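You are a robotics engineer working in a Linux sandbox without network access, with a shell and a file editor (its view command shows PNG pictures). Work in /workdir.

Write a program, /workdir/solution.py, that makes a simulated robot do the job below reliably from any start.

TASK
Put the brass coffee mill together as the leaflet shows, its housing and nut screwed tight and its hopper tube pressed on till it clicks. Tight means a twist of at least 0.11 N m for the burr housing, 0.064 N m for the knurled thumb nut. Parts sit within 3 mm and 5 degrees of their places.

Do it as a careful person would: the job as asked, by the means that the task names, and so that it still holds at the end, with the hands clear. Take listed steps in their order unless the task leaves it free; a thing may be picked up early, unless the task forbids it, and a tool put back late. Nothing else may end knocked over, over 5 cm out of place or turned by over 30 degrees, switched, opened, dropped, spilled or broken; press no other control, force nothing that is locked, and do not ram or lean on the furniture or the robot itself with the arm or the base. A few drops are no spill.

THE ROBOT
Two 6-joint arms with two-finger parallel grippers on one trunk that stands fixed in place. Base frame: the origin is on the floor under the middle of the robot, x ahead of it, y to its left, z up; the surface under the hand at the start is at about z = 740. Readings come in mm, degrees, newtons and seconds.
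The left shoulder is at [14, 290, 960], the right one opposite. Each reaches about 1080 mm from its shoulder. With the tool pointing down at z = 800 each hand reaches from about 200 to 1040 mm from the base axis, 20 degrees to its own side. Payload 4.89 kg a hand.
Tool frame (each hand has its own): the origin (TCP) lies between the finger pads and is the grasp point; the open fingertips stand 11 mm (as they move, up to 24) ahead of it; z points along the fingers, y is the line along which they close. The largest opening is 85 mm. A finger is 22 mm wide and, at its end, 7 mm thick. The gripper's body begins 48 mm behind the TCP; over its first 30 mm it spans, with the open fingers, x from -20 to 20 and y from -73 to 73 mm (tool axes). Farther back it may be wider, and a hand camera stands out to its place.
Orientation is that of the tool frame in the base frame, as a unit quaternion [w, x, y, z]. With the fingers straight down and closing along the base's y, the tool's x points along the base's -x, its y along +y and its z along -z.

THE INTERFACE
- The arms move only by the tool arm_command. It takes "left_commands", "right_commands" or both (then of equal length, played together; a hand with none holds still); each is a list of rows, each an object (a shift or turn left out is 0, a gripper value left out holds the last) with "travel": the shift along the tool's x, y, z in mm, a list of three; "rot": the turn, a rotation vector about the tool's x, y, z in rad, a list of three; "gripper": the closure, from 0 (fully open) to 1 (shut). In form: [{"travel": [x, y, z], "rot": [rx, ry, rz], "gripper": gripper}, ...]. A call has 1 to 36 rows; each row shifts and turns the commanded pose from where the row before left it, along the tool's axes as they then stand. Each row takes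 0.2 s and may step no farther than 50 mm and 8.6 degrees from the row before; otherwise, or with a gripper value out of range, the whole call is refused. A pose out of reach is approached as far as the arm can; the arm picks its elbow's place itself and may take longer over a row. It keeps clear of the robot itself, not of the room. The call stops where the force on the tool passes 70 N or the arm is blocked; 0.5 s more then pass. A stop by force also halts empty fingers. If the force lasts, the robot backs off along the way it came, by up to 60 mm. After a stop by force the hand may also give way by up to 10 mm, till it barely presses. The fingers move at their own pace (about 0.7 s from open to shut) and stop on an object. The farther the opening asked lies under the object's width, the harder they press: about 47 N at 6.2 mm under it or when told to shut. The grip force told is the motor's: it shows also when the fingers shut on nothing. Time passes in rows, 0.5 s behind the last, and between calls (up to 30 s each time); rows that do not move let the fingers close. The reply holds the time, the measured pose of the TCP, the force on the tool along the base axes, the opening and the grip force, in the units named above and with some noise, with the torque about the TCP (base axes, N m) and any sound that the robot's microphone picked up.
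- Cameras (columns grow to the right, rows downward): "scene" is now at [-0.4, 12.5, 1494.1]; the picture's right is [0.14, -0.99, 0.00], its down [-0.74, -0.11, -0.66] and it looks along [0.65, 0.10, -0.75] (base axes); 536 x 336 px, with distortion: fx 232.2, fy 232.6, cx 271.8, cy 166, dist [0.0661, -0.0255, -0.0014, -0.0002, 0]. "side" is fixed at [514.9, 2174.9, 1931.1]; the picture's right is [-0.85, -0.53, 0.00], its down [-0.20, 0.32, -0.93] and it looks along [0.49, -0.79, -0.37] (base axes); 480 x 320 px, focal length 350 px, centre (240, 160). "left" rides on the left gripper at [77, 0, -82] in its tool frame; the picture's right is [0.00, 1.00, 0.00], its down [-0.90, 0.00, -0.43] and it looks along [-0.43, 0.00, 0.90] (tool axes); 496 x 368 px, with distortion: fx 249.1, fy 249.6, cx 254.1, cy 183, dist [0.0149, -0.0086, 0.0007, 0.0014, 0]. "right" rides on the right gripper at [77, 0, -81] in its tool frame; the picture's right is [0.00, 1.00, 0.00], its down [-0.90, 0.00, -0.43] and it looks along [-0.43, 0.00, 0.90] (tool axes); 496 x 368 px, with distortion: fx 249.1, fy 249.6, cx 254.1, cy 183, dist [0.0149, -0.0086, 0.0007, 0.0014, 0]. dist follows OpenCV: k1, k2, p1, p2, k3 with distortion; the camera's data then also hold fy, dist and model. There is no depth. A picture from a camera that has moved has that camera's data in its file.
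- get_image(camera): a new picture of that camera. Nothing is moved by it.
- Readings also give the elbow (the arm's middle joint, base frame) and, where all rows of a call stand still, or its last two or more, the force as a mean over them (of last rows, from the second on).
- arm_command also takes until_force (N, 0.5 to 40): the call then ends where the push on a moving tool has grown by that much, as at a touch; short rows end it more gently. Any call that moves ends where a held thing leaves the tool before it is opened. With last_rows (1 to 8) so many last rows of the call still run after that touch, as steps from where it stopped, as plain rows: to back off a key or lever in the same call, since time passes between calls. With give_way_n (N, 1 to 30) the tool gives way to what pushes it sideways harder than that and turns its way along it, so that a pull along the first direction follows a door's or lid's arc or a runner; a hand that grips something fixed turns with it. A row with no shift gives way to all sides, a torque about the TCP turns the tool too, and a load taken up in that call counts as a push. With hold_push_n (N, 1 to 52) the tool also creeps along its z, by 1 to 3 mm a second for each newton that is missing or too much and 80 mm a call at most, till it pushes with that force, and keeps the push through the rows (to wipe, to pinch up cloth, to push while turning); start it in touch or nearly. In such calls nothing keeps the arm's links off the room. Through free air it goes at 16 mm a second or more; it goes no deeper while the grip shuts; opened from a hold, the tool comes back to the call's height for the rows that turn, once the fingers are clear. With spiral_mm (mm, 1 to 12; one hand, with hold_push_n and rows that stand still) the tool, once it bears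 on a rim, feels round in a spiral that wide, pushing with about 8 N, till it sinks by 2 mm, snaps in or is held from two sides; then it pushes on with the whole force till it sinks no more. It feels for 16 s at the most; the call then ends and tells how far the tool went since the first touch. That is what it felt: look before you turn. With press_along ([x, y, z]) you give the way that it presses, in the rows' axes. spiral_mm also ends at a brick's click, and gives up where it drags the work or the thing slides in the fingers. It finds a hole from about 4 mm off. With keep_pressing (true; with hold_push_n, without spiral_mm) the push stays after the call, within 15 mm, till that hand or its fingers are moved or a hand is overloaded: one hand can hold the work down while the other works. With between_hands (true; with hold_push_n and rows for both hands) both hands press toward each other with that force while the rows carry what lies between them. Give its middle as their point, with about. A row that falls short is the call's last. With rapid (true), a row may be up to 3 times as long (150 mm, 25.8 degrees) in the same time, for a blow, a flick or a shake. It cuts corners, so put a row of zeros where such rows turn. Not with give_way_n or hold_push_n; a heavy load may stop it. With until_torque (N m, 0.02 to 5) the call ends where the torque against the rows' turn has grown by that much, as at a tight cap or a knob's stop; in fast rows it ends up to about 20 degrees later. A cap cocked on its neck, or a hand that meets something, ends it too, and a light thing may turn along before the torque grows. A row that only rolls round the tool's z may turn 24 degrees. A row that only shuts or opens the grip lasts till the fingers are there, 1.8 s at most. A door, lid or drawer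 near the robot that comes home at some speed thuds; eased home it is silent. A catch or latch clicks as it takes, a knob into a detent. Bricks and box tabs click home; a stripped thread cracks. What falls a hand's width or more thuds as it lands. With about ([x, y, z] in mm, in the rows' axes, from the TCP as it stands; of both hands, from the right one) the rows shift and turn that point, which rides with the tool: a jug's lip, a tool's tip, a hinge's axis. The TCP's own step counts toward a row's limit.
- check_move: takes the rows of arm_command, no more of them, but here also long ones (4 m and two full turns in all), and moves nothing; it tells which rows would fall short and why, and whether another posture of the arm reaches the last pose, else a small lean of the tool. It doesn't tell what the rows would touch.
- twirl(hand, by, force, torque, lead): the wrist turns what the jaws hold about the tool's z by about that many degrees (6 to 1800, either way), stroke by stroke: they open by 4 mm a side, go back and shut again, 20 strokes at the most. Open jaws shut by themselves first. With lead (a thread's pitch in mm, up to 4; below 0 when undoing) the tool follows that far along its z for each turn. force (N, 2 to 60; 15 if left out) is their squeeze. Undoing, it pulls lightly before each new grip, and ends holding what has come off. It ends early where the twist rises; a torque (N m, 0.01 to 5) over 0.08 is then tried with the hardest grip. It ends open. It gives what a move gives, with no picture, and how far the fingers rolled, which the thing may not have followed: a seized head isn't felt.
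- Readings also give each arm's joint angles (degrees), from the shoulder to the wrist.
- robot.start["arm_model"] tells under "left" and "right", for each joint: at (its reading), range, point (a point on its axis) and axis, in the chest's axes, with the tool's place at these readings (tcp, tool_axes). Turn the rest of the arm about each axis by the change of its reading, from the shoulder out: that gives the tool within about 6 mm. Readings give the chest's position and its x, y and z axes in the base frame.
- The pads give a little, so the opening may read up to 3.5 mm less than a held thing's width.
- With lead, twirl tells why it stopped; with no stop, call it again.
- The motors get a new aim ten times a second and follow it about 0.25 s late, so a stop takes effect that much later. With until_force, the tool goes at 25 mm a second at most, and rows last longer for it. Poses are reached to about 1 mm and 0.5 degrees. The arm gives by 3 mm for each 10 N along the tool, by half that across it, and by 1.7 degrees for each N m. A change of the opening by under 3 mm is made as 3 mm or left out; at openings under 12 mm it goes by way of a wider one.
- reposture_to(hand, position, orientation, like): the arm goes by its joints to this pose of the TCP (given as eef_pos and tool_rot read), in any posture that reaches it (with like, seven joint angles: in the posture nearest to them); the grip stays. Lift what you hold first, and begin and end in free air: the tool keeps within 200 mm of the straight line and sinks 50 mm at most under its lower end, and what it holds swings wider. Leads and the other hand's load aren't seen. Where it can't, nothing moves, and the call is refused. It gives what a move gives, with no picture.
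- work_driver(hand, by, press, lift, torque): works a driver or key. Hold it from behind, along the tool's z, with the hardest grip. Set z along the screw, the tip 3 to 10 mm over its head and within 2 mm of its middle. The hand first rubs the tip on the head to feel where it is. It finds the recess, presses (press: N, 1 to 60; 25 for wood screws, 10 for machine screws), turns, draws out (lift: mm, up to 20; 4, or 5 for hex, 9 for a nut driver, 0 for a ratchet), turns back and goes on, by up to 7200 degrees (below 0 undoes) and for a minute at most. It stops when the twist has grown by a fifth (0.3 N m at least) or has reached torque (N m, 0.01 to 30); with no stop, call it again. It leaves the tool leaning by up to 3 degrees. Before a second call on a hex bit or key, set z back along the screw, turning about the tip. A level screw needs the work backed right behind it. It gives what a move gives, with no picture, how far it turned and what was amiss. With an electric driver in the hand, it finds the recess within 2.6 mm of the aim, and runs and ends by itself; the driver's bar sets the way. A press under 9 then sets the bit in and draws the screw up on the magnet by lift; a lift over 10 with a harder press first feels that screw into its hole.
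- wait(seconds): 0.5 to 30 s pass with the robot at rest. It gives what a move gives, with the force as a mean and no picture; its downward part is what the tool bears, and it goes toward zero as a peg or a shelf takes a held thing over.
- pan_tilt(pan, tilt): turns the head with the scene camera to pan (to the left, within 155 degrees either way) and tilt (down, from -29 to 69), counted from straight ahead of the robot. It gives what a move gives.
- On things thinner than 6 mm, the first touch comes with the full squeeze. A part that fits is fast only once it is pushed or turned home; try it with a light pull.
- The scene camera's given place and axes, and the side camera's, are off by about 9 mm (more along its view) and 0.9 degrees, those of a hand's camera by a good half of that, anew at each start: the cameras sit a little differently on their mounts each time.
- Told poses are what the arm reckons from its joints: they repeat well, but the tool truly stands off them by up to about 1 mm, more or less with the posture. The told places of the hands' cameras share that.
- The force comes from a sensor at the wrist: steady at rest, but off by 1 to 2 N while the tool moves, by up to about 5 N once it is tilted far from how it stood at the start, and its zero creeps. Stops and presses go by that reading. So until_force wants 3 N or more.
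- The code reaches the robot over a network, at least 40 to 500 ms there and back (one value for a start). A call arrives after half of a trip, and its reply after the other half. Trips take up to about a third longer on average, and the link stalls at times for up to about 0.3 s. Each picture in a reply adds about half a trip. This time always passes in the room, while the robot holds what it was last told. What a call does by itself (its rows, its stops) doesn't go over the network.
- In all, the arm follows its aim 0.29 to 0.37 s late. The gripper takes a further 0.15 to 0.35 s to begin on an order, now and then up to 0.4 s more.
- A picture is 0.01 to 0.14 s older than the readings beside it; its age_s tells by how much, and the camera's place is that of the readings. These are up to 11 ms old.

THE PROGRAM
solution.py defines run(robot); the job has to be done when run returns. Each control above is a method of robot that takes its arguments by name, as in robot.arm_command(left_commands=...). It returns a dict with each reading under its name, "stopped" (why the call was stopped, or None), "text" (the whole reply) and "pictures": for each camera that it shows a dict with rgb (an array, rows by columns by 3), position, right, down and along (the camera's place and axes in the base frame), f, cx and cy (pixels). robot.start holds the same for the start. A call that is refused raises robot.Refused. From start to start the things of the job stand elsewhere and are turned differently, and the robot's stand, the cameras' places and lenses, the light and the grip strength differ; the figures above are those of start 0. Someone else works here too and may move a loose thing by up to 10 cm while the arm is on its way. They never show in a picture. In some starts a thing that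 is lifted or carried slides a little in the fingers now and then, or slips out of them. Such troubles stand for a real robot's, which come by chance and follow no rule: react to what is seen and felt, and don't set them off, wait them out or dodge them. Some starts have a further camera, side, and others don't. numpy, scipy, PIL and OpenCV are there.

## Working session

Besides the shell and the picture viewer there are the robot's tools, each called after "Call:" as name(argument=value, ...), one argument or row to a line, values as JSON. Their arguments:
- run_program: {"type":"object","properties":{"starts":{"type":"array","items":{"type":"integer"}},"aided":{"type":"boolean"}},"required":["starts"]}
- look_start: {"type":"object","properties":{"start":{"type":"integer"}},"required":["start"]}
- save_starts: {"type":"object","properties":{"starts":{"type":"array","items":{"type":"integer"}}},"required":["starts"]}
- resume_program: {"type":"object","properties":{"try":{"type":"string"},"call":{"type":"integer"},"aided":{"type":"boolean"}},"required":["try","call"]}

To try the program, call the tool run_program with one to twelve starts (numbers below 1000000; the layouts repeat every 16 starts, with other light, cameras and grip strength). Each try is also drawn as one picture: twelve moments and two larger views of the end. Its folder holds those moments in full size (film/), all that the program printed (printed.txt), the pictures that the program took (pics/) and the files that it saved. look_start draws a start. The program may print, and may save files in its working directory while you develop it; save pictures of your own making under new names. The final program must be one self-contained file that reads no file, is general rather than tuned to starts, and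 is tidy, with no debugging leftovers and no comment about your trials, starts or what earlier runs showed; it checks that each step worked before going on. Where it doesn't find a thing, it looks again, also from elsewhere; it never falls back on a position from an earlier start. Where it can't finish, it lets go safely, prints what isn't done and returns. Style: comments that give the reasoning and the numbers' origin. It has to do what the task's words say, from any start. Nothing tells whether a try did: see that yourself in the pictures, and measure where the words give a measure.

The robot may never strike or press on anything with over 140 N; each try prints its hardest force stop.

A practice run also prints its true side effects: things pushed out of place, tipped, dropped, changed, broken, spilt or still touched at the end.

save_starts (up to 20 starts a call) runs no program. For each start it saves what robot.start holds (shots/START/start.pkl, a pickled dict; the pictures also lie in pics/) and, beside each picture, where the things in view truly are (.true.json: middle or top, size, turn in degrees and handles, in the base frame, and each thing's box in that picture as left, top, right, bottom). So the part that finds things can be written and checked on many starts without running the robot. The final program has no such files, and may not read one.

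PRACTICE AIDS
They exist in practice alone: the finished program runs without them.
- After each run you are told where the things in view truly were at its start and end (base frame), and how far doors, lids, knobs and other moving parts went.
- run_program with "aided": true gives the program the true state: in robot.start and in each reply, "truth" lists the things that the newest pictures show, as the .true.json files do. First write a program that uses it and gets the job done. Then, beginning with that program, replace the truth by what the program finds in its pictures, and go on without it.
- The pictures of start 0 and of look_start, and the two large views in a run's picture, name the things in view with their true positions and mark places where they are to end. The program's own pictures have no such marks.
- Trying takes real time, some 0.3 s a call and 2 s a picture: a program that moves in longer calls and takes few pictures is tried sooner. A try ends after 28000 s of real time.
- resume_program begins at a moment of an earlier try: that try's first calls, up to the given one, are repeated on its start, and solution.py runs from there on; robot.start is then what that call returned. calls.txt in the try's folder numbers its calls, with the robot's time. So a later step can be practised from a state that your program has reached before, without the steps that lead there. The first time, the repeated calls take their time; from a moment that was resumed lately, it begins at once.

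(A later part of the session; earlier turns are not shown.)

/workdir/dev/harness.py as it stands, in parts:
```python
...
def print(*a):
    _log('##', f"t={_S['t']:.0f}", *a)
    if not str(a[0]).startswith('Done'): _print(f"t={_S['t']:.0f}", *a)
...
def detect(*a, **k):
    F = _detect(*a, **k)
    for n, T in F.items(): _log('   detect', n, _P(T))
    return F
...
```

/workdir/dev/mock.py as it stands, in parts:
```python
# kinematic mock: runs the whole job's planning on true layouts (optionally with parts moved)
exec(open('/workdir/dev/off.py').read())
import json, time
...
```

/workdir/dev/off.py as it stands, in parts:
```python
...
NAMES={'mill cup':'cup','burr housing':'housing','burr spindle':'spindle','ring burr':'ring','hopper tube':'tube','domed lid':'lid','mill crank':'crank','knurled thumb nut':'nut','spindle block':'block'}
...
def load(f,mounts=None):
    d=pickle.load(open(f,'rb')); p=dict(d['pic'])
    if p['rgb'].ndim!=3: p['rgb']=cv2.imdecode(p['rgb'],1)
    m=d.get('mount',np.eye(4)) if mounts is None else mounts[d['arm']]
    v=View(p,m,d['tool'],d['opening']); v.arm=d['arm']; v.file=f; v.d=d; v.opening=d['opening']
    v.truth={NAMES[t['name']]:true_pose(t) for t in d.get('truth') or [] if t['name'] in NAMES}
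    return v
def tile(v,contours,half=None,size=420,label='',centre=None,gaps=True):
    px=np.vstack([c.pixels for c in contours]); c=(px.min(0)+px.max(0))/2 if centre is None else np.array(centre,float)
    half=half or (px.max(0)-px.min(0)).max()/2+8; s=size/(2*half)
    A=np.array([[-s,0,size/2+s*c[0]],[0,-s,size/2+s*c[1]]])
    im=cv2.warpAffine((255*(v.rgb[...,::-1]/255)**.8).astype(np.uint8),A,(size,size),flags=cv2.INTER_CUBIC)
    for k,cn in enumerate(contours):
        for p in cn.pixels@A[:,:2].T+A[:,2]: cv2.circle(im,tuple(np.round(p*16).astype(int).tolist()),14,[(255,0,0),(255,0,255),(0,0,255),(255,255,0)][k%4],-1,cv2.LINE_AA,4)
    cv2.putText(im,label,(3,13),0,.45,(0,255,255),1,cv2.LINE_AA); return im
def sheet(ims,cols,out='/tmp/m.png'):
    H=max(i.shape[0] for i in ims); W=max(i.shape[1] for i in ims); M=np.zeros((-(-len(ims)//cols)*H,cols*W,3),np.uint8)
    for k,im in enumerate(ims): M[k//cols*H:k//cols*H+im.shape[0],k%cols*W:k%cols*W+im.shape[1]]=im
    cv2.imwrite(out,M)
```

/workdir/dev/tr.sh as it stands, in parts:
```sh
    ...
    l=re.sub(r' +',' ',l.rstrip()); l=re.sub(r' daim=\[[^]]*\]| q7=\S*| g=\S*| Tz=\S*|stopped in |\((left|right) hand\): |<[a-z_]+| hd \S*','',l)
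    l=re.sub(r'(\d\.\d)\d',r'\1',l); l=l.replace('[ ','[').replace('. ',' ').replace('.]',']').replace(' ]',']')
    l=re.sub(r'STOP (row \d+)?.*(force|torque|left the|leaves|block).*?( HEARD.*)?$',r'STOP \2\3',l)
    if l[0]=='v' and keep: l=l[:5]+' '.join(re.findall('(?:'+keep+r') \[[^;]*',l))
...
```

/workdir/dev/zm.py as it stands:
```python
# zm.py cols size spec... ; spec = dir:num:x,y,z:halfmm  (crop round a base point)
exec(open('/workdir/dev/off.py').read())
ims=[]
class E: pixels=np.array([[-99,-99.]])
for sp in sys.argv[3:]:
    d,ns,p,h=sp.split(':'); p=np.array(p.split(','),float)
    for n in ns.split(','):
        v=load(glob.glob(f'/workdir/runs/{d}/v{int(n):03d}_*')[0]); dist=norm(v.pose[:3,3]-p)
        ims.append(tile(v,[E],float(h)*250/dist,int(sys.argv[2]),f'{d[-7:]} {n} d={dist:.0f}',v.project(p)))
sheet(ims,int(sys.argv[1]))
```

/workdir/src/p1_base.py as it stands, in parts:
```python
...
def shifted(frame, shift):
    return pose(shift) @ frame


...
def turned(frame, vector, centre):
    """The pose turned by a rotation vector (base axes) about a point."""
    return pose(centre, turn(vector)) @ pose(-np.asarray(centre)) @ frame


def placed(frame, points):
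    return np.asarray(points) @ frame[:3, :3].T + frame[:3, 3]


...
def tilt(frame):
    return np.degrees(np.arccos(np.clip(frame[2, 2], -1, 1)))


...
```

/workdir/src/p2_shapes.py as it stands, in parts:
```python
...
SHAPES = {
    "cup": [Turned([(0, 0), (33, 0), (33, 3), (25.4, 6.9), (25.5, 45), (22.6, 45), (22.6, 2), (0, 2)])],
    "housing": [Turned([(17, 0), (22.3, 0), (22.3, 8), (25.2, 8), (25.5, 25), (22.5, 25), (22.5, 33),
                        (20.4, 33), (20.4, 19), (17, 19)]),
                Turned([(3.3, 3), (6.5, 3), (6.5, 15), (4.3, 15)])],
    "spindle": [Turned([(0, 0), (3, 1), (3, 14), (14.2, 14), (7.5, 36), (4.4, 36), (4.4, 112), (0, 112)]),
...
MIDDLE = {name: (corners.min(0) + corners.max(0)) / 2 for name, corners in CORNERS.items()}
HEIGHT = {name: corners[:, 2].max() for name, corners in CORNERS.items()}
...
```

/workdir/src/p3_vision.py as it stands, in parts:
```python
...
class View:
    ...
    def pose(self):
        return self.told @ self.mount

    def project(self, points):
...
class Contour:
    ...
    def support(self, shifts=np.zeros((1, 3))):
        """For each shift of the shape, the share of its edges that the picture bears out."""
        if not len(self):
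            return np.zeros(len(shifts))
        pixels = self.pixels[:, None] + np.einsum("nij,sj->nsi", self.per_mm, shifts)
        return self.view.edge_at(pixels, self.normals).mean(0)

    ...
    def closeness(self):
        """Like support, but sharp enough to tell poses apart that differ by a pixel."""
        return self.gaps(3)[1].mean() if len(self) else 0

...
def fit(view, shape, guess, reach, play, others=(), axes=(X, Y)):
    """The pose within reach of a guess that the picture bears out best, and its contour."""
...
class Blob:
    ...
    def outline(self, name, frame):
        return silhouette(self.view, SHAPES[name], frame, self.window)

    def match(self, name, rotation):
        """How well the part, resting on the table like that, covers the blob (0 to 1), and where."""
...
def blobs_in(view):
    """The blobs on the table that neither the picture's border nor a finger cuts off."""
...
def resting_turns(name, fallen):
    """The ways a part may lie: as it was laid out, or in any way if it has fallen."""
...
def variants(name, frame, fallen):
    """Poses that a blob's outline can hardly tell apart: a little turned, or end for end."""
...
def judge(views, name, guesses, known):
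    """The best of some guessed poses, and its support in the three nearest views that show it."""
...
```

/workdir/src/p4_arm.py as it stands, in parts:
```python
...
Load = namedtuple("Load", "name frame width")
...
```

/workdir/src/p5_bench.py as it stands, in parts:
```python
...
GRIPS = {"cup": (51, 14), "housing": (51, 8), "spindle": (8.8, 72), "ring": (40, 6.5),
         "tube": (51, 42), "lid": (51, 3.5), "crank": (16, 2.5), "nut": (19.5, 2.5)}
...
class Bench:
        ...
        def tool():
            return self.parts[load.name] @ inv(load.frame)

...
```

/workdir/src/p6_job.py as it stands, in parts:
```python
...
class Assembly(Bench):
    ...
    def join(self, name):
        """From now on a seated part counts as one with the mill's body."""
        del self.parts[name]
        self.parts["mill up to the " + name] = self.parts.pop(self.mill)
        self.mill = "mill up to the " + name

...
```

View /tmp/m.png

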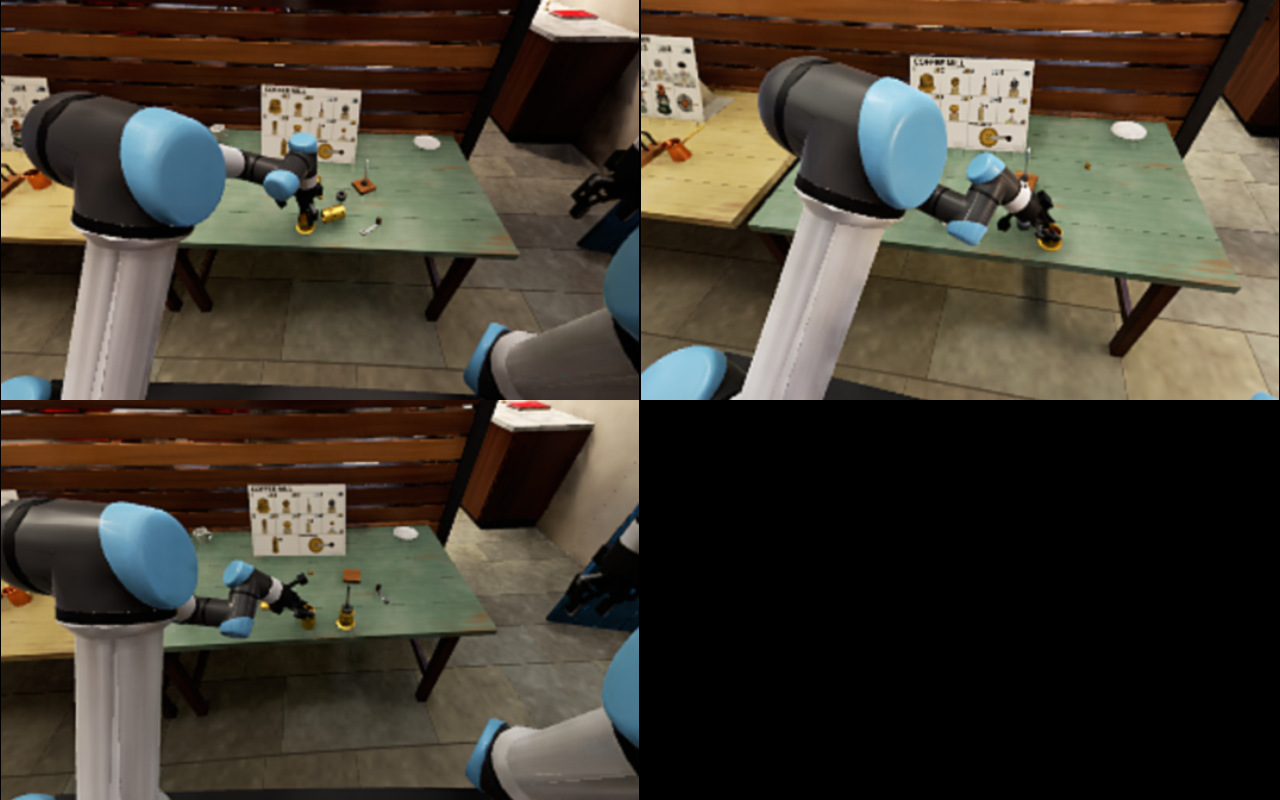

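```bash
cd /workdir && cat > dev/sec.sh <<'E'
#!/bin/bash
# sec.sh dir from to keep-part line-regex width
awk "/$2/{f=1} f{print} f&&/$3/{exit}" /workdir/runs/$1/log.txt | grep -E "$5" | python3 -c "
import sys,re
for l in sys.stdin:
    l=re.sub(r' +',' ',l.rstrip()); l=re.sub(r' daim=\[[^]]*\]| q7=\S*| Tz=\S*|stopped in |\((left|right) hand\): |<[a-z_<>]+| hd \S*| moved .*| sq=.*','',l)
    l=re.sub(r'(\d\.\d)\d',r'\1',l); l=l.replace('[ ','[').replace('. ',' ').replace('.]',']').replace(' ]',']').replace('mill up to the ','M-')
    l=re.sub(r'STOP (row \d+)?.*(force|torque|left the|leaves|block).*?( HEARD.*)?$',r'STOP \2\3',l)
    if l[0]=='v': l=' '.join(l.split()[:2])+' '+' '.join(re.findall(r'(?:$4) \[[^;]*',l))
    print(l[:${6:-110}])
"
E
chmod +x dev/sec.sh; for s in 0 2 3 4 6 7 10 13 30; do echo == $s; dev/sec.sh 032_start$s "Done: screw the burr" "Done: put the spindle|Stopped" spindle "^v.* bring|spot_load|^## .*again" | head -9; done
```

```text
== 0
v022 bring spindle [684, -77] z820 y-30 t0
 fit spot_load spindle s=0.6 [684.7 -77.3 820.1] tilt [-0.1 0.1]
== 2
v022 bring spindle [615, 80] z820 y-104 t0
 fit spot_load spindle s=0.6 [614.8 80.6 819.8] tilt [-0.0 0.2]
## t=305 Trying again: the spindle does not go in.
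v023 bring spindle [615, 79] z821 y-103 t1
 fit spot_load spindle s=0.6 [616.1 79.6 820.7] tilt [0.3 -0.3]
== 3
v022 bring spindle [725, -148] z797 y-9 t1
 fit spot_load spindle s=0.2 [712.7 -132.8 822.5] tilt [7.0 5.8]
## t=180 Trying again: the spindle has
v023 bring spindle [725, -148] z797 y-9 t1
 fit spot_load spindle s=0.2 [712.5 -132.8 822.3] tilt [7.0 5.8]
## t=182 Trying again: the spindle has
v024 bring spindle [725, -148] z797 y-9 t1
 fit spot_load spindle s=0.2 [712.6 -132.9 822.3] tilt [7.0 5.8]
## t=185 Trying again: the spindle has
== 4
v022 bring spindle [554, 52] z803 y-94 t0
 fit spot_load spindle s=0.3 [551.6 51.5 820.2] tilt [0.5 0.8]
## t=299 Trying again: the spindle does not go in.
v023 bring spindle [549, 51] z802 y-95 t2
 fit spot_load spindle s=0.4 [553.6 47.9 820.5] tilt [-0.2 -1.4]
## t=408 Trying again: the spindle is not where it was.
## t=445 Trying again: the spindle is not in the fingers.
## t=492 Trying again: the spindle is nowhere to be seen.
## t=496 Trying again: the spindle has not been found yet.
== 6
v022 bring spindle [710, -136] z819 y-30 t0
 fit spot_load spindle s=0.6 [709.7 -136.0 819.7] tilt [0.4 0.2]
== 7
v022 bring spindle [630, 83] z820 y-90 t0
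 fit spot_load spindle s=0.5 [630.2 83.4 819.5] tilt [-0.0 0.0]
== 10
v022 bring spindle [620, 94] z820 y-74 t0
 fit spot_load spindle s=0.5 [619.6 93.8 820.0] tilt [-0.1 -0.0]
== 13
v022 bring spindle [661, -5] z820 y-75 t0
 fit spot_load spindle s=0.5 [661.1 -5.3 819.6] tilt [0.1 0.1]
== 30
v027 bring spindle [652, 70] z819 y-59 t0
 fit spot_load spindle s=0.5 [652.0 72.3 819.2] tilt [-0.0 -0.0]
## t=292 Trying again: the spindle does not go in.
v028 bring spindle [650, 70] z819 y-58 t0
 fit spot_load spindle s=0.5 [651 72.1 819.6] tilt [-0.2 -0.4]
## t=373 Trying again: the spindle does not go in.
v029 bring spindle [650, 70] z820 y-57 t1
 fit spot_load spindle s=0.5 [650.2 73.2 820.8] tilt [0.5 -0.0]
```

```bash
cd /workdir && for s in 2 30; do echo == $s; dev/sec.sh 032_start$s "^v02[27] bring.*spindle" "Done: put the spindle|Stopped" "housing" "^v|fit spot<|STOP" 100 | sed -E 's/ yaw=.* F=/ F=/; s/ t=[0-9.]+//' | awk 'NR<=6 || !/feed/' | head -20; done; echo; for s in 0 6 7 10 13; do dev/sec.sh 032_start$s "^v022 bring" "let_go" "housing" "STOP" 100 | sed -E 's/ yaw=.* F=/ F=/; s/ t=[0-9.]+//'; done
```

```text
== 2
v022 bring housing [559, 30] z776 y-153 t0
 fit spot M-housing s=0.7 [559.5 29.8 739.9] tilt [0 0]
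c101 l feed n=11 p=[565.9 34.9 887.6] F=[-0.6 -0.6 1.2] STOP force
c104 l feed n=11 p=[565.5 35.4 887.9] F=[-0.2 -0.6 0.6] STOP force
c110 l feed n=11 p=[565.8 35.5 888.2] F=[-0.6 -0.6 1.2] STOP force
c116 l feed n=11 p=[564.4 36.6 888.5] F=[-0.5 -0.7 1.7] STOP force
v023 bring housing [558, 31] z776 y-153 t0
 fit spot M-housing s=0.7 [558.4 30.6 739.8] tilt [0 0]
v024 let_go housing [558, 31] z776 y-153 t0
 fit spot spindle s=0.4 [558.4 33.2 779.0] tilt [-3 0.0]
v025 slant_views 
 fit spot M-housing s=0.7 [558.5 31.0 739.7] tilt [0 0]
== 30
v027 bring housing [678, 1] z776 y-35 t0
 fit spot M-housing s=0.6 [677.9 2.6 739.9] tilt [0 0]
c111 l feed n=11 p=[676.1 8.6 888.2] F=[-0.6 0.1 -1.3] STOP force
c117 l feed n=11 p=[674.6 10.1 887.7] F=[-0.7 -0.1 -1.3] STOP force
c123 l feed n=11 p=[675.2 9.3 888.5] F=[-0.8 0 -1.1] STOP force
c127 l feed n=11 p=[675.8 8.3 890.8] F=[-0.6 0.5 0.8] STOP force
v028 bring housing [677, 1] z776 y-35 t0
 fit spot M-housing s=0.6 [676.9 2.8 740.0] tilt [0 0]
v029 bring housing [676, 2] z776 y-35 t0
 fit spot M-housing s=0.6 [676.1 3.2 739.9] tilt [0 0]
v030 let_go housing [675, 3] z776 y-35 t0
 fit spot spindle s=0.5 [676.1 2.4 779.0] tilt [1.5 -0.0]
v031 slant_views 
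 fit spot M-housing s=0.7 [675.6 4.4 739.7] tilt [0 0]

c98 r feed n=11 p=[642.8 -23.4 876.4] F=[0.1 -0.1 -0.4] STOP force
c104 r feed n=11 p=[671.5 -83.2 876.8] F=[-0.5 -0.5 -1.6] STOP force
c101 l feed n=11 p=[574.5 44.3 876.6] F=[-0.5 1.5 -0.2] STOP force
c100 l feed n=11 p=[573 47.7 876.9] F=[-1.7 0.1 1.9] STOP force
c101 l feed n=11 p=[676.8 -71.7 875.8] F=[0.6 -0.9 0.7] STOP force
```

```bash
cd /workdir && dev/sec.sh 032_start2 "^v022 bring.*spindle" "Done: put the spindle|Stopped" "housing" "feed.* n=(1[0-9]|[89]) |miss|^v" 100 | sed -E 's/ yaw=.* F=/ F=/; s/ t=[0-9.]+//' | head -32 | paste - - | cut -c1-130; grep -E "^c(99|10[0-4]) " runs/032_start2/log.txt | sed -E 's/ +/ /g' | cut -c1-110
```

```text
v022 bring housing [559, 30] z776 y-153 t0	 miss [0.3 -0.0] lean [0.4 0.6]
c101 l feed n=11 p=[565.9 34.9 887.6] F=[-0.6 -0.6 1.2] STOP force	 miss [0.0 -0] lean [0.6 -0.9]
c104 l feed n=11 p=[565.5 35.4 887.9] F=[-0.2 -0.6 0.6] STOP force	 miss [0.4 -0.3] lean [0.9 0.6]
c110 l feed n=11 p=[565.8 35.5 888.2] F=[-0.6 -0.6 1.2] STOP force	 miss [0.0 -0.3] lean [-0.2 0.4]
c116 l feed n=11 p=[564.4 36.6 888.5] F=[-0.5 -0.7 1.7] STOP force	 miss [-0.5 -0.0] lean [-0.6 0.7]
c122 l feed n=11 p=[565.3 34.3 890.2] F=[0 -0.1 3.2] STOP force	 miss [0.4 0.3] lean [-1.1 -0.2]
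c128 l feed n=11 p=[565.1 35 890.5] F=[-0.5 -0.1 3.1] STOP force	 miss [-0.2 -0.3] lean [0.6 -1.1]
c134 l feed n=11 p=[565.7 33.6 890.6] F=[-0.6 -0.5 2.9] STOP force	 miss [0.3 0.2] lean [0.9 -0.8]
c140 l feed n=11 p=[567.2 36.6 890.7] F=[0.1 -0.6 3] STOP force	 miss [-0 -0.1] lean [-1.4 1.4]
c144 l feed n=11 p=[563.6 34.3 890.3] F=[0.4 -0.3 3.1] STOP force	 miss [-0.5 0.4] lean [1.9 -2.8]
c150 l feed n=11 p=[566.5 36.3 891] F=[-0.6 -0.3 3.4] STOP force	 miss [0.2 0] lean [-2.3 2.5]
c156 l feed n=11 p=[563.8 33.7 890.2] F=[-0.1 -0.7 3.2] STOP force	v023 bring housing [558, 31] z776 y-153 t0
 miss [0.4 -0.2] lean [0.4 0.1]	c165 l feed n=11 p=[564.8 35.9 876.7] F=[-0.7 -0.4 2.6] STOP force
v024 let_go housing [558, 31] z776 y-153 t0	v025 slant_views 
c99 t=223.6 l centre<feed n=1 p=[566.1 34.4 894.4] daim=[-0.8 0.6 0.3] yaw=42.7 q7=-48 w=8.8 g=42.9 F=[-0.6 -0
c100 t=224.8 l centre<feed n=1 p=[566. 34.4 894.4] daim=[-0.7 0.6 0.3] yaw=42.7 q7=-48 w=8.8 g=42.8 F=[-0.8 -0
c101 t=227.0 l feed<bring n=11 p=[565.9 34.9 887.6] daim=[0. 0. 0.] yaw=42.7 q7=-48 w=8.8 g=42.7 F=[-0.6 -0.6 
c102 t=228.3 l feed<bring n=1 p=[565.7 34.7 894.8] daim=[ 0.2 0.2 -0. ] yaw=42.7 q7=-48 w=8.8 g=42.8 F=[-0.2 -
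c103 t=229.7 l feed<bring n=2 p=[565.4 35.6 894.9] daim=[ 0.4 -0.1 0. ] yaw=42.2 q7=-48 w=8.8 g=43.1 F=[-1.1 -
c104 t=231.8 l feed<bring n=11 p=[565.5 35.4 887.9] daim=[0. 0. 0.] yaw=42.2 q7=-48 w=8.8 g=42.8 F=[-0.2 -0.6 
```

```bash
cd /workdir && cat > dev/sp2.py <<'E'
exec(open('/workdir/dev/off.py').read())
import time
want=sys.argv[1].split(',')
for f in sorted(glob.glob('runs/03*/v*_bring.pkl')):
    v=load(f)
    if not v.d['load'] or v.d['load'][0] not in want: continue
    L=Load(*v.d['load']); held=v.tool@L.frame; name=L.name
    t=[t for t in v.d['truth'] or [] if NAMES.get(t['name'])==name]
    if not t: continue
    t=t[0]; true=np.array(t['centre'])-placed(held,MIDDLE[name])
    across=v.tool[:3,1]; ahead=np.cross(across,Z); t0=time.time()
    play = np.block([[np.array([2 * ahead, 0.5 * across, Z]), np.zeros((3, 3))],[np.zeros(3), across]])
    R=[]
    for drop in np.arange(0,HEIGHT[name]-GRIPS[name][1],6):
        g=[shifted(turned(held,a*across,v.tool[:3,3]),-drop*Z) for a in (np.arange(-6,6.1,1.5) if HEIGHT[name]>50 else [0])]
        fits=[fit(v,SHAPES[name],x,4,play,axes=(ahead,Z)) for x in g]
        F,c=max(fits,key=lambda p:p[1].closeness()); R.append((c.closeness(),c.support()[0],F))
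    c,s,F=max(R,key=first); d=placed(F,MIDDLE[name])-placed(held,MIDDLE[name])
    if len(sys.argv)>2 and abs(d[2]-true[2])<2.5 and abs(true[2])<4: continue
    print(f[5:-10].replace('start',''),name,f"true dz {true[2]:.0f} t{t['tilt']} | dz {d[2]:.0f} err ahead {(d-true)@ahead:.1f} t{tilt(F):.1f} s={s:.2f} c=",' '.join(f'{r[0]*100:.0f}' for r in R[:7]))
E
python3 dev/sp2.py spindle
```

```text
031_1/v022 spindle true dz 1 t0 | dz -1 err ahead 0.7 t0.3 s=0.60 c= 28 27 26 20 15 15 15
031_12/v022 spindle true dz 1 t0 | dz -3 err ahead 0.6 t0.4 s=0.56 c= 32 27 27 24 21 19 17
031_5/v024 spindle true dz 0 t0 | dz -32 err ahead -3.7 t1.3 s=0.66 c= 35 30 27 28 31 37 34
031_9/v022 spindle true dz -0 t1 | dz -9 err ahead -1.6 t1.5 s=0.56 c= 27 27 27 24 22 20 22
031_9/v031 spindle true dz -2 t1 | dz -9 err ahead 0.1 t1.2 s=0.51 c= 22 25 24 22 19 20 19
031_9/v032 spindle true dz -2 t3 | dz -2 err ahead 0.4 t3.0 s=0.52 c= 28 29 24 22 23 23 21
032_0/v022 spindle true dz -0 t0 | dz -4 err ahead 0.7 t0.2 s=0.66 c= 36 34 31 25 23 21 19
032_10/v022 spindle true dz -0 t0 | dz -2 err ahead -0.3 t0.2 s=0.57 c= 36 34 28 23 17 16 15
032_13/v022 spindle true dz 0 t0 | dz -27 err ahead -0.6 t1.6 s=0.54 c= 23 25 26 25 25 26 25
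032_2/v022 spindle true dz 0 t0 | dz -14 err ahead 0.3 t0.1 s=0.63 c= 27 27 32 33 25 21 19
032_2/v023 spindle true dz 0 t1 | dz -8 err ahead 1.0 t0.5 s=0.65 c= 32 32 33 32 27 25 22
032_3/v022 spindle true dz -23 t1 | dz -39 err ahead -1.2 t1.4 s=0.52 c= 11 12 14 17 22 21 22
032_3/v023 spindle true dz -23 t1 | dz -23 err ahead -0.1 t0.5 s=0.52 c= 11 12 14 21 23 21 21
032_3/v024 spindle true dz -23 t1 | dz -39 err ahead -1.2 t1.4 s=0.53 c= 11 12 14 21 22 21 21
032_3/v025 spindle true dz -23 t1 | dz -27 err ahead -0.7 t1.0 s=0.55 c= 12 13 15 22 23 21 22
032_3/v026 spindle true dz -23 t1 | dz -27 err ahead -0.7 t1.0 s=0.55 c= 12 13 15 22 23 20 21
032_3/v027 spindle true dz -23 t1 | dz -27 err ahead -0.7 t1.0 s=0.55 c= 12 13 14 22 23 20 21
032_3/v028 spindle true dz -23 t1 | dz -27 err ahead -0.7 t1.0 s=0.55 c= 11 13 15 21 23 20 21
032_30/v027 spindle true dz -0 t0 | dz -1 err ahead 2.4 t0.0 s=0.57 c= 30 28 27 22 21 20 18
032_30/v028 spindle true dz -1 t0 | dz -26 err ahead 0.6 t1.5 s=0.62 c= 19 22 21 24 26 31 29
032_30/v029 spindle true dz -1 t1 | dz -26 err ahead 3.9 t1.8 s=0.66 c= 22 23 27 28 30 34 30
032_4/v022 spindle true dz -17 t0 | dz -16 err ahead 0.4 t0.2 s=0.59 c= 15 18 25 22 21 22 24
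032_4/v023 spindle true dz -17 t2 | dz -15 err ahead 0.2 t1.9 s=0.48 c= 19 20 22 24 23 22 22
032_6/v022 spindle true dz 0 t0 | dz -1 err ahead 0.5 t0.6 s=0.61 c= 35 32 27 16 14 15 14
032_7/v022 spindle true dz 0 t0 | dz -20 err ahead 0.7 t0.8 s=0.63 c= 25 29 26 27 29 27 28
```

```bash
cd /workdir && python3 dev/sp2.py housing,ring,tube,lid,crank,nut bad | head -30
```

```text
031_1/v014 housing true dz -4 t4 | dz -4 err ahead 1.1 t1.9 s=0.68 c= 37 37 27 20 21
031_1/v057 crank true dz 1 t0 | dz -3 err ahead 0.2 t0.5 s=0.62 c= 42 42 41 40 36
031_1/v062 nut true dz 1 t1 | dz -6 err ahead 0.3 t0.3 s=0.89 c= 63 63
031_1/v063 nut true dz 5 t1 | dz -2 err ahead 1.2 t0.3 s=0.84 c= 55 55
031_12/v061 crank true dz 0 t1 | dz -10 err ahead 1.9 t0.4 s=0.68 c= 42 42 50 33 29
031_12/v062 crank true dz -1 t0 | dz -10 err ahead 1.0 t0.2 s=0.70 c= 42 45 50 29 26
031_12/v067 nut true dz 1 t0 | dz -6 err ahead 1.3 t0.5 s=0.91 c= 58 65
031_12/v068 nut true dz 5 t0 | dz -3 err ahead 1.1 t0.3 s=0.86 c= 58 57
031_5/v055 crank true dz -0 t0 | dz -3 err ahead -0.3 t0.5 s=0.68 c= 39 44 39 38 26
031_5/v056 crank true dz -1 t0 | dz -10 err ahead -0.6 t0.2 s=0.67 c= 39 41 44 34 29
031_5/v063 nut true dz 1 t0 | dz -4 err ahead 0.2 t0.1 s=0.90 c= 64 64
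031_5/v064 nut true dz 4 t0 | dz 0 err ahead 0.5 t0.1 s=0.89 c= 65 60
031_9/v072 nut true dz 0 t0 | dz -5 err ahead -0.1 t0.1 s=0.85 c= 59 60
031_9/v073 nut true dz 5 t0 | dz -4 err ahead 0.6 t0.3 s=0.78 c= 40 37
032_0/v059 crank true dz -1 t2 | dz -7 err ahead 0.7 t0.4 s=0.79 c= 49 50 50 33 31
032_0/v060 crank true dz -0 t2 | dz -4 err ahead 0.7 t0.3 s=0.82 c= 55 55 50 37 32
032_0/v065 nut true dz 1 t1 | dz -5 err ahead 0.6 t0.3 s=0.92 c= 61 64
032_0/v066 nut true dz 0 t1 | dz -5 err ahead 0.6 t0.3 s=0.93 c= 69 72
032_13/v056 crank true dz -1 t1 | dz -9 err ahead 0.4 t1.0 s=0.68 c= 40 42 48 41 33
032_13/v061 nut true dz 0 t0 | dz -5 err ahead 0.4 t0.2 s=0.92 c= 64 67
032_13/v062 nut true dz 1 t0 | dz -5 err ahead 0.3 t0.2 s=0.92 c= 63 66
032_2/v060 nut true dz 1 t0 | dz -6 err ahead 0.8 t0.3 s=0.91 c= 62 69
032_2/v061 nut true dz 1 t1 | dz -8 err ahead 0.6 t0.3 s=0.86 c= 53 61
032_30/v074 nut true dz -1 t3 | dz -6 err ahead 2.4 t0.2 s=0.87 c= 59 63
032_30/v075 nut true dz -0 t3 | dz -6 err ahead 2.5 t0.2 s=0.89 c= 65 68
032_6/v036 tube true dz -26 t1 | dz -26 err ahead 0.4 t0.5 s=0.75 c= 11 25 23 50 52 51
032_7/v055 crank true dz 0 t0 | dz -9 err ahead 1.1 t0.3 s=0.66 c= 42 45 47 42 26
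032_7/v061 nut true dz 0 t1 | dz -5 err ahead 0.4 t0.3 s=0.89 c= 64 67
032_7/v062 nut true dz 1 t1 | dz -8 err ahead 0.1 t0.2 s=0.83 c= 51 53
```

```bash
cd /workdir && dev/sec.sh 032_start10 "Done: put the ring" "t=393 Trying" "tube" "^v|fit|detect|^##" 100 | head -24; dev/sec.sh 032_start4 "t=408 Trying" "t=492" "spindle" "^v.*(reach|slant)|fit|detect|^##|STOP|take" 110 | head -20;  dev/sec.sh 032_start2 "Done: put the crank" "Done: screw" "nut" "^v.*slant|sits" 110
```

```text
## t=262 Done: put the ring burr in
v031 reach_for tube [668, 249] z740 y-70 t90
 fit spot tube s=0.6 [654.1 285.0 764.9] tilt [84.4 31.1]
v032 reach_for tube [668, 249] z740 y-70 t90
 fit spot tube s=0.6 [654.4 284.9 765.3] tilt [84.5 30.8]
v033 put_down tube [700, 60] z740 y51 t0
 fit spot tube s=0.7 [700.7 60.2 739.6] tilt [0.1 -0.1]
v034 reach_for tube [700, 60] z740 y51 t0
 fit spot tube s=0.8 [700.4 60.1 739.6] tilt [0.1 -0.1]
v035 reach_for tube [700, 60] z740 y51 t0
 fit spot tube s=0.8 [700.1 60.0 739.7] tilt [0.1 -0.1]
v036 bring tube [624, 90] z820 y45 t0
 fit spot_load tube s=0.7 [623.9 89.6 819.8] tilt [-0.2 0.3]
 fit spot M-ring s=0.7 [566.9 41.4 739.9] tilt [0 0]
 fit spot_spindle ? s=0.5 [566.6 41.3 779] tilt [-0.1 0.2]
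v037 let_go 
 fit spot tube s=0.4 [570.9 48.4 802.5] tilt [0 -0]
 fit spot_spindle ? s=0.6 [567.1 41.4 779] tilt [-0.0 0.1]
v038 slant_views 
 fit spot M-ring s=0.8 [566.5 41.1 739.8] tilt [0 0]
v039 let_go 
 fit spot tube s=0.3 [565.7 39.0 802.5] tilt [-0 0]
 fit spot_spindle ? s=0.7 [566.6 41.4 779] tilt [-0.0 0.1]
v040 let_go 
## t=408 Trying again: the spindle is not where it was.
 detect M-housing [649.2 6.8 739.9] tilt [0 0]
v030 slant_views 
v031 slant_views spindle [613, -51] z732 y4 t82
 detect M-housing [649.1 7.2 740.2] tilt [0 0]
v032 slant_views spindle [613, -51] z732 y4 t82
 fit spot M-housing s=0.6 [648.9 7.7 739.8] tilt [0 0]
v033 reach_for spindle [613, -51] z732 y4 t82
 fit spot spindle s=0.5 [646.2 8.7 779.0] tilt [1.4 1.5]
c240 t=436.4 r reach_for n=1 p=[647.9 -0.2 961.7] yaw=-104.5 w=36.8 g=0.0 F=[0.4 2 0]
c241 t=440.9 r reach_for n=18 p=[647.4 -0.1 876.5] yaw=-104.5 w=36.8 g=0.1 F=[0.2 2.1 -0.3]
v034 reach_for spindle [613, -51] z732 y4 t82
 fit spot spindle s=0.4 [645 6.1 778.9] tilt [1.3 3.0]
c243 t=442.9 r reach_for n=1 p=[648.7 -2.2 876.2] yaw=-102.5 w=36.8 g=0.1 F=[0.5 1.6 0]
c244 t=444.9 r jaws n=1 p=[648.5 -3.3 876.6] yaw=-102.5 w=0.0 g=41.3 F=[0.4 1.7 0.2]
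## t=445 Trying again: the spindle is not in the fingers.
 detect block [815.9 -200.5 740.0] tilt [0 0]
 detect block [815.9 -200.5 740.0] tilt [0 0]
## t=492 Trying again: the spindle is nowhere to be seen.
v063 slant_views 
 sits nut True lift 0.5 s=0.7 min 0.2
v066 slant_views 
 sits nut False lift 2.5 s=0.6 min 0.2
v067 slant_views 
 sits nut True lift -4.5 s=0.6 min 0.2
v070 slant_views 
 sits nut True lift 0.5 s=0.6 min 0.2
```

```bash
cd /workdir && dev/sec.sh 032_start10 "t=330 Trying" "t=393 Trying" "tube" "^v|fit|detect|^##|sits" 100 | head -22; grep -E "sits (tube|spindle)" runs/032_start10/log.txt runs/032_start4/log.txt | cut -c1-90; dev/sec.sh 032_start10 "^v036" "^v037" "tube" "^c" 130;  dev/sec.sh 032_start4 "t=299 Trying" "t=408" "spindle|housing" "." 130 | tail -9
```

```text
## t=330 Trying again: the tube is not where it was.
v041 overview 
v042 overview 
 detect M-ring [557.6 42.2 740] tilt [0 0]
v043 slant_views 
v044 slant_views 
v045 slant_views 
 fit spot M-ring s=0.5 [563.6 41.4 740.0] tilt [0 0]
 sits tube False lift -1.0 s=0.1 min 0.1
v046 reach_for 
 fit spot tube s=0.3 [573.3 39.4 802.4] tilt [-0 0]
v047 reach_for 
 fit spot tube s=0.2 [571.6 41 802.5] tilt [-0 0]
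## t=361 Trying again: the tube is not where it was.
v048 overview 
v049 overview 
 detect M-ring [557.7 42.2 740.0] tilt [0 0]
v050 slant_views 
v051 slant_views 
v052 slant_views 
 fit spot M-ring s=0.5 [563.8 41.1 740.0] tilt [0 0]
 sits tube False lift 4.5 s=0.1 min 0.0
runs/032_start10/log.txt:   sits spindle True lift 1.0 s=0.59 min 0.36
runs/032_start10/log.txt:   sits tube False lift 14.5 s=0.14 min 0.07
runs/032_start10/log.txt:   sits tube False lift -1.0 s=0.16 min 0.12
runs/032_start10/log.txt:   sits tube False lift 4.5 s=0.11 min 0.09
runs/032_start10/log.txt:   sits tube False lift -2.0 s=0.10 min 0.07
runs/032_start10/log.txt:   sits tube False lift -1.5 s=0.13 min 0.12
runs/032_start10/log.txt:   sits tube False lift -3.0 s=0.21 min 0.16
runs/032_start10/log.txt:   sits tube False lift 1.0 s=0.15 min 0.13
runs/032_start4/log.txt:v025 slant_views<sits tube [512, -10] z740 y88 t90 sq=-21
runs/032_start4/log.txt:   sits spindle False lift -3.0 s=0.17 min 0.07
runs/032_start4/log.txt:v032 slant_views<sits spindle [613, -51] z732 y4 t82; ring [610, -
runs/032_start4/log.txt:   sits spindle False lift 0.5 s=0.17 min 0.11
c151 t=305.7 l travel n=16 p=[619.3 85.9 1019.5] yaw=40.2 w=25.0 g=1.3 F=[-0.9 0.7 1.5] STOP left the HEARD thud
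c152 t=307.5 l jaws n=1 p=[619 85.6 1019.6] yaw=40.0 w=67.5 g=0.0 F=[-0.9 0.2 2.1]
 fit spot_spindle ? s=0.6 [627.8 13.1 778.9] tilt [1.5 1.4]
c221 t=397.6 r travel n=36 p=[564.6 -35 951.9] yaw=-58.3 w=37.2 g=0.0 F=[0.8 -0.2 -0.1]
c222 t=401.5 r travel n=15 p=[620.9 6.2 921.8] yaw=-105.0 w=37.2 g=0.1 F=[0.4 1.3 0]
c223 t=404.2 r straighten n=9 p=[621.1 6.4 876.2] yaw=-104.9 w=37.2 g=0.0 F=[0.6 1.5 0.6]
c224 t=406.1 r jaws n=1 p=[621.1 6.4 876.2] yaw=-104.9 w=6.4 g=0.1 F=[0.4 1.5 0.3]
c225 t=407.6 r jaws n=1 p=[621.1 6.4 876.2] yaw=-104.9 w=24.4 g=0.0 F=[0.4 1.5 0.3]
v027 let_go spindle [613, -51] z732 y4 t82 housing [650, 7] z776 y-76 t0
 fit spot spindle s=0.3 [630.5 14.5 778.9] tilt [1.5 0]
## t=408 Trying again: the spindle is not where it was.
```

```bash
cd /workdir && cat > dev/sup.py <<'E'
import re,glob,sys,collections
D=collections.defaultdict(list)
for f in sorted(sum((glob.glob(f'/workdir/runs/{a}/log.txt') for a in sys.argv[1:]),[])):
    for l in open(f):
        m=re.match(r'\s+fit (\w+)<(\w+) (.*?) s=([\d.]+)',l)
        if m: D[(m[1] if m[1]!='spot' else 'let_go' if m[2]=='let_go' else 'spot', m[3].replace('mill up to the ','M-'))].append((float(m[4]),f.split('/')[-2].replace('_start',':')[1:]))
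        m=re.match(r'\s+sits (\w+) .* s=([\d.]+)',l)
        if m: D[('sits',m[1])].append((float(m[2]),f.split('/')[-2].replace('_start',':')[1:]))
for k,v in sorted(D.items()):
    v.sort(); seen={}
    for s,r in v: seen.setdefault(r,s)
    print(*k,len(v),'med',v[len(v)//2][0],' '.join(f'{s}({r})' for r,s in list(seen.items())[:4]))
E
python3 dev/sup.py '031*' '032*'
```

```text
let_go crank 11 med 0.78 0.56(32:30) 0.6(31:1) 0.71(31:12) 0.77(31:9)
let_go housing 13 med 0.79 0.69(31:9) 0.7(32:4) 0.73(31:1) 0.77(32:13)
let_go lid 9 med 0.81 0.77(31:9) 0.78(32:0) 0.8(32:30) 0.8(32:7)
let_go nut 9 med 0.81 0.78(31:12) 0.78(32:30) 0.79(31:9) 0.8(32:7)
let_go ring 11 med 0.73 0.61(31:1) 0.65(32:10) 0.67(31:9) 0.67(32:2)
let_go spindle 17 med 0.48 0.3(32:4) 0.35(31:9) 0.46(31:12) 0.47(32:13)
let_go tube 12 med 0.79 0.24(32:10) 0.75(31:9) 0.76(31:1) 0.76(32:30)
sits crank 11 med 0.73 0.44(32:30) 0.7(32:7) 0.72(31:1) 0.72(31:9)
sits housing 26 med 0.72 0.5(31:9) 0.53(31:5) 0.56(31:1) 0.58(31:12)
sits lid 9 med 0.64 0.56(32:13) 0.56(32:30) 0.59(31:9) 0.6(32:0)
sits nut 27 med 0.65 0.22(31:1) 0.32(31:9) 0.34(31:12) 0.38(32:30)
sits ring 11 med 0.72 0.66(31:9) 0.67(32:7) 0.69(32:0) 0.69(32:30)
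sits spindle 16 med 0.52 0.17(32:4) 0.41(32:30) 0.43(31:9) 0.49(32:6)
sits tube 25 med 0.66 0.1(32:10) 0.61(32:30) 0.63(31:1) 0.63(31:9)
spot M-housing 56 med 0.73 0.34(32:4) 0.64(31:9) 0.65(32:30) 0.68(32:13)
spot M-lid 56 med 0.59 0.5(32:13) 0.52(31:5) 0.52(32:30) 0.52(32:7)
spot M-ring 35 med 0.67 0.57(31:5) 0.57(32:10) 0.62(31:9) 0.62(32:30)
spot M-tube 18 med 0.62 0.56(31:9) 0.56(32:0) 0.57(32:13) 0.58(32:30)
spot crank 23 med 0.82 0.56(31:12) 0.75(31:1) 0.76(32:7) 0.78(31:9)
spot cup 86 med 0.74 0.09(31:2) 0.6(32:0) 0.61(32:13) 0.61(32:4)
spot housing 56 med 0.72 0.08(31:5) 0.08(32:30) 0.4(32:13) 0.52(32:0)
spot lid 21 med 0.76 0.09(32:7) 0.65(31:9) 0.69(32:0) 0.71(32:13)
spot nut 42 med 0.76 0.55(31:5) 0.6(32:2) 0.63(31:1) 0.64(32:7)
spot ring 25 med 0.89 0.12(32:13) 0.8(31:9) 0.83(32:6) 0.84(32:7)
spot spindle 30 med 0.66 0.38(31:9) 0.43(32:4) 0.52(32:13) 0.63(32:7)
spot tube 94 med 0.66 0.09(31:12) 0.23(32:10) 0.43(32:30) 0.54(32:0)
spot_load crank 18 med 0.79 0.56(32:30) 0.61(31:1) 0.73(31:9) 0.76(32:0)
spot_load housing 15 med 0.77 0.67(31:9) 0.68(31:1) 0.69(32:4) 0.71(31:2)
spot_load lid 18 med 0.72 0.64(31:9) 0.65(32:30) 0.66(32:0) 0.67(32:13)
spot_load nut 18 med 0.86 0.75(32:2) 0.77(32:7) 0.78(31:9) 0.82(32:30)
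spot_load ring 22 med 0.73 0.56(32:2) 0.57(31:9) 0.62(32:6) 0.69(32:7)
spot_load spindle 25 med 0.52 0.28(32:3) 0.37(32:4) 0.45(31:9) 0.5(32:30)
spot_load tube 20 med 0.79 0.29(32:6) 0.72(31:1) 0.72(31:9) 0.73(32:30)
spot_spindle ? 162 med 0.61 0.0(31:1) 0.0(31:12) 0.0(31:5) 0.0(31:9)
```

```bash
cd /workdir && grep -E "^v0(3[5-9]|4[0-4]).*spindle" runs/032_start4/log.txt | cut -c1-20 | tr '\n' ' '; python3 dev/zm.py 4 300 032_start4:31,35,36,40:613,-51,755:110
```

```text
v035 overview<find c v036 overview<find c v040 overview<survey v044 overview<survey 
```

View /tmp/m.png

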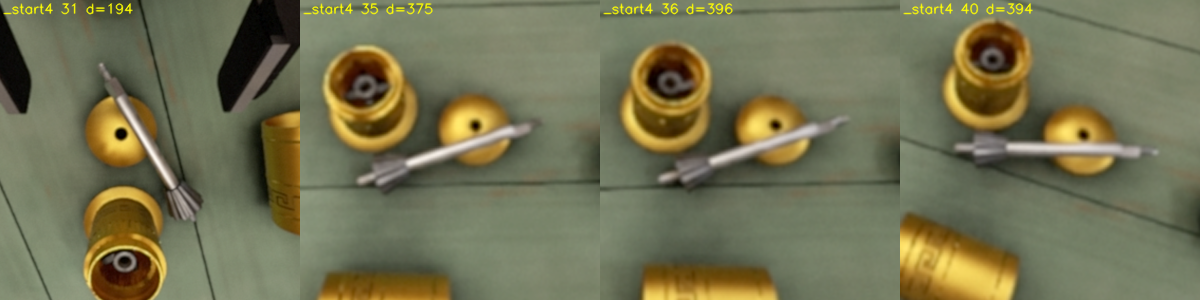

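```bash
cd /workdir && for s in 0 2 7 13 30; do (grep -hE "^c.* fit_nut<" runs/032_start$s/log.txt | tail -1 | sed -E 's/ +/ /g; s/daim=\[[^]]*\]//' | cut -c1-75; grep -hE "^final (crank|nut)" runs/032_start$s/log.txt) | paste - - -; done; cat > dev/d1.py <<'E'
exec(open('/workdir/dev/off.py').read())
d,name=sys.argv[1:3]
V=[load(glob.glob(f'runs/{d}/v{int(n):03d}_*')[0]) for n in sys.argv[3].split(',')]
known={k:v for k,v in V[0].d['parts'].items() if k!=name}
for v in V:
    t=v.truth.get(name)
    for b in blobs_in(v):
        if t is not None and norm(b.middle-v.project(placed(t,MIDDLE[name])))<40:
            c,F=max((b.match(name,r) for r in resting_turns(name,True)),key=first)
            print(v.file[-17:-12],b.stuff,{k:round(x,2) for k,x in b.share.items()},b.mask.sum(),'known',round(max((b.outline(*p)&b.mask).sum()/b.mask.sum() for p in known.items()),2),f'cover {c:.2f} sup {judge(V,name,variants(name,F,True),known)[1]:.2f}',placed(F,MIDDLE[name]).round())
print({k:placed(F,MIDDLE[k]) for k,F in detect(V,[name],known,True).items()})
E
python3 dev/d1.py 032_start4 spindle 35,36,31 | sed 's/np.float64//g'
```

```text
c272 t=562.2 l fit_nut<run n=9 p=[590.1 46.3 913.8]  yaw=-55.6 q7=21 w=0.0 	final crank [609.0, 2.0, 907.0] 142.0 3	final nut [637.0, -20.0, 912.0] 134.0 1
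c370 t=812.8 r fit_nut<run n=10 p=[475.5 35. 914. ]  yaw=-2.3 q7=26 w=0.0 g	final crank [523.0, 22.0, 907.0] -167.0 3	final nut [557.0, 31.0, 912.0] 129.0 1
c259 t=509.6 l fit_nut<run n=9 p=[638.3 70.8 918.2]  yaw=-156.7 q7=162 w=0.	final crank [597.0, 64.0, 907.0] 39.0 3	final nut [569.0, 42.0, 912.0] -20.0 1
c258 t=498.9 l fit_nut<run n=9 p=[599.9 -66.7 913.4]  yaw=-9.2 q7=-12 w=0.0	final crank [643.0, -84.0, 907.0] -173.0 3	final nut [678.0, -79.0, 912.0] 27.0 1
c471 t=822.8 r fit_nut<run n=9 p=[601.1 6. 916.2]  yaw=-2.5 q7=24 w=0.0 g=2	final crank [640.0, -6.0, 907.0] -166.0 3	final nut [675.0, 3.0, 912.0] -159.0 0
v035_ brass {'table': (0.0), 'brass': (1.0), 'wood': (0.0), 'steel': (0.0), 'dark': (0.0)} 605 known 0.92 cover 0.24 sup 0.14 [643. -77. 749.]
v035_ brass {'table': (0.0), 'brass': (1.0), 'wood': (0.0), 'steel': (0.0), 'dark': (0.0)} 162 known 0.92 cover 0.22 sup 0.34 [608. -66. 749.]
v035_ steel {'table': (0.0), 'brass': (0.0), 'wood': (0.0), 'steel': (1.0), 'dark': (0.0)} 77 known 0.43 cover 0.24 sup 0.20 [628. -98. 749.]
v035_ steel {'table': (0.0), 'brass': (0.0), 'wood': (0.0), 'steel': (0.64), 'dark': (0.26)} 607 known 0.01 cover 0.31 sup 0.39 [607. -31. 749.]
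v036_ brass {'table': (0.0), 'brass': (1.0), 'wood': (0.0), 'steel': (0.0), 'dark': (0.0)} 524 known 0.92 cover 0.26 sup 0.14 [645. -78. 749.]
v036_ brass {'table': (0.0), 'brass': (0.99), 'wood': (0.0), 'steel': (0.0), 'dark': (0.0)} 167 known 0.94 cover 0.22 sup 0.17 [615. -89. 749.]
v036_ steel {'table': (0.0), 'brass': (0.0), 'wood': (0.0), 'steel': (1.0), 'dark': (0.0)} 106 known 0.47 cover 0.21 sup 0.19 [630. -94. 749.]
v036_ steel {'table': (0.0), 'brass': (0.0), 'wood': (0.0), 'steel': (0.56), 'dark': (0.35)} 616 known 0.03 cover 0.32 sup 0.39 [609. -33. 749.]
1_sla brass {'table': (0.0), 'brass': (0.98), 'wood': (0.02), 'steel': (0.0), 'dark': (0.0)} 414 known 0.96 cover 0.18 sup 0.33 [607. -66. 749.]
1_sla steel {'table': (0.0), 'brass': (0.0), 'wood': (0.0), 'steel': (0.72), 'dark': (0.23)} 2349 known 0.22 cover 0.64 sup 0.43 [611. -47. 749.]
{'spindle': array([611.02, -49.  , 749.43])}
```

```bash
cd /workdir && cat > dev/d2.py <<'E'
exec(open('/workdir/dev/off.py').read())
ims=[]
for sp in sys.argv[1:]:
  d,ns,p,h=sp.split(':'); p=np.array(p.split(','),float)
  for n in ns.split(','):
    v=load(glob.glob(f'runs/{d}/v{int(n):03d}_*')[0]); m=v.colours; dist=norm(v.pose[:3,3]-p)
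    class E: pixels=np.array([[-99,-99.]])
    for k,c in (('table',(0,90,0)),('dark',(0,0,0)),('steel',(0,120,255)),('brass',(255,220,0)),('wood',(200,0,0))): v.rgb[m[k]]=c
    ims.append(tile(v,[E],float(h)*250/dist,300,n,v.project(p)))
sheet(ims,min(4,len(ims)))
E
python3 dev/d2.py 032_start4:35,36,40:613,-51,755:110
```

```text
(no output)
```

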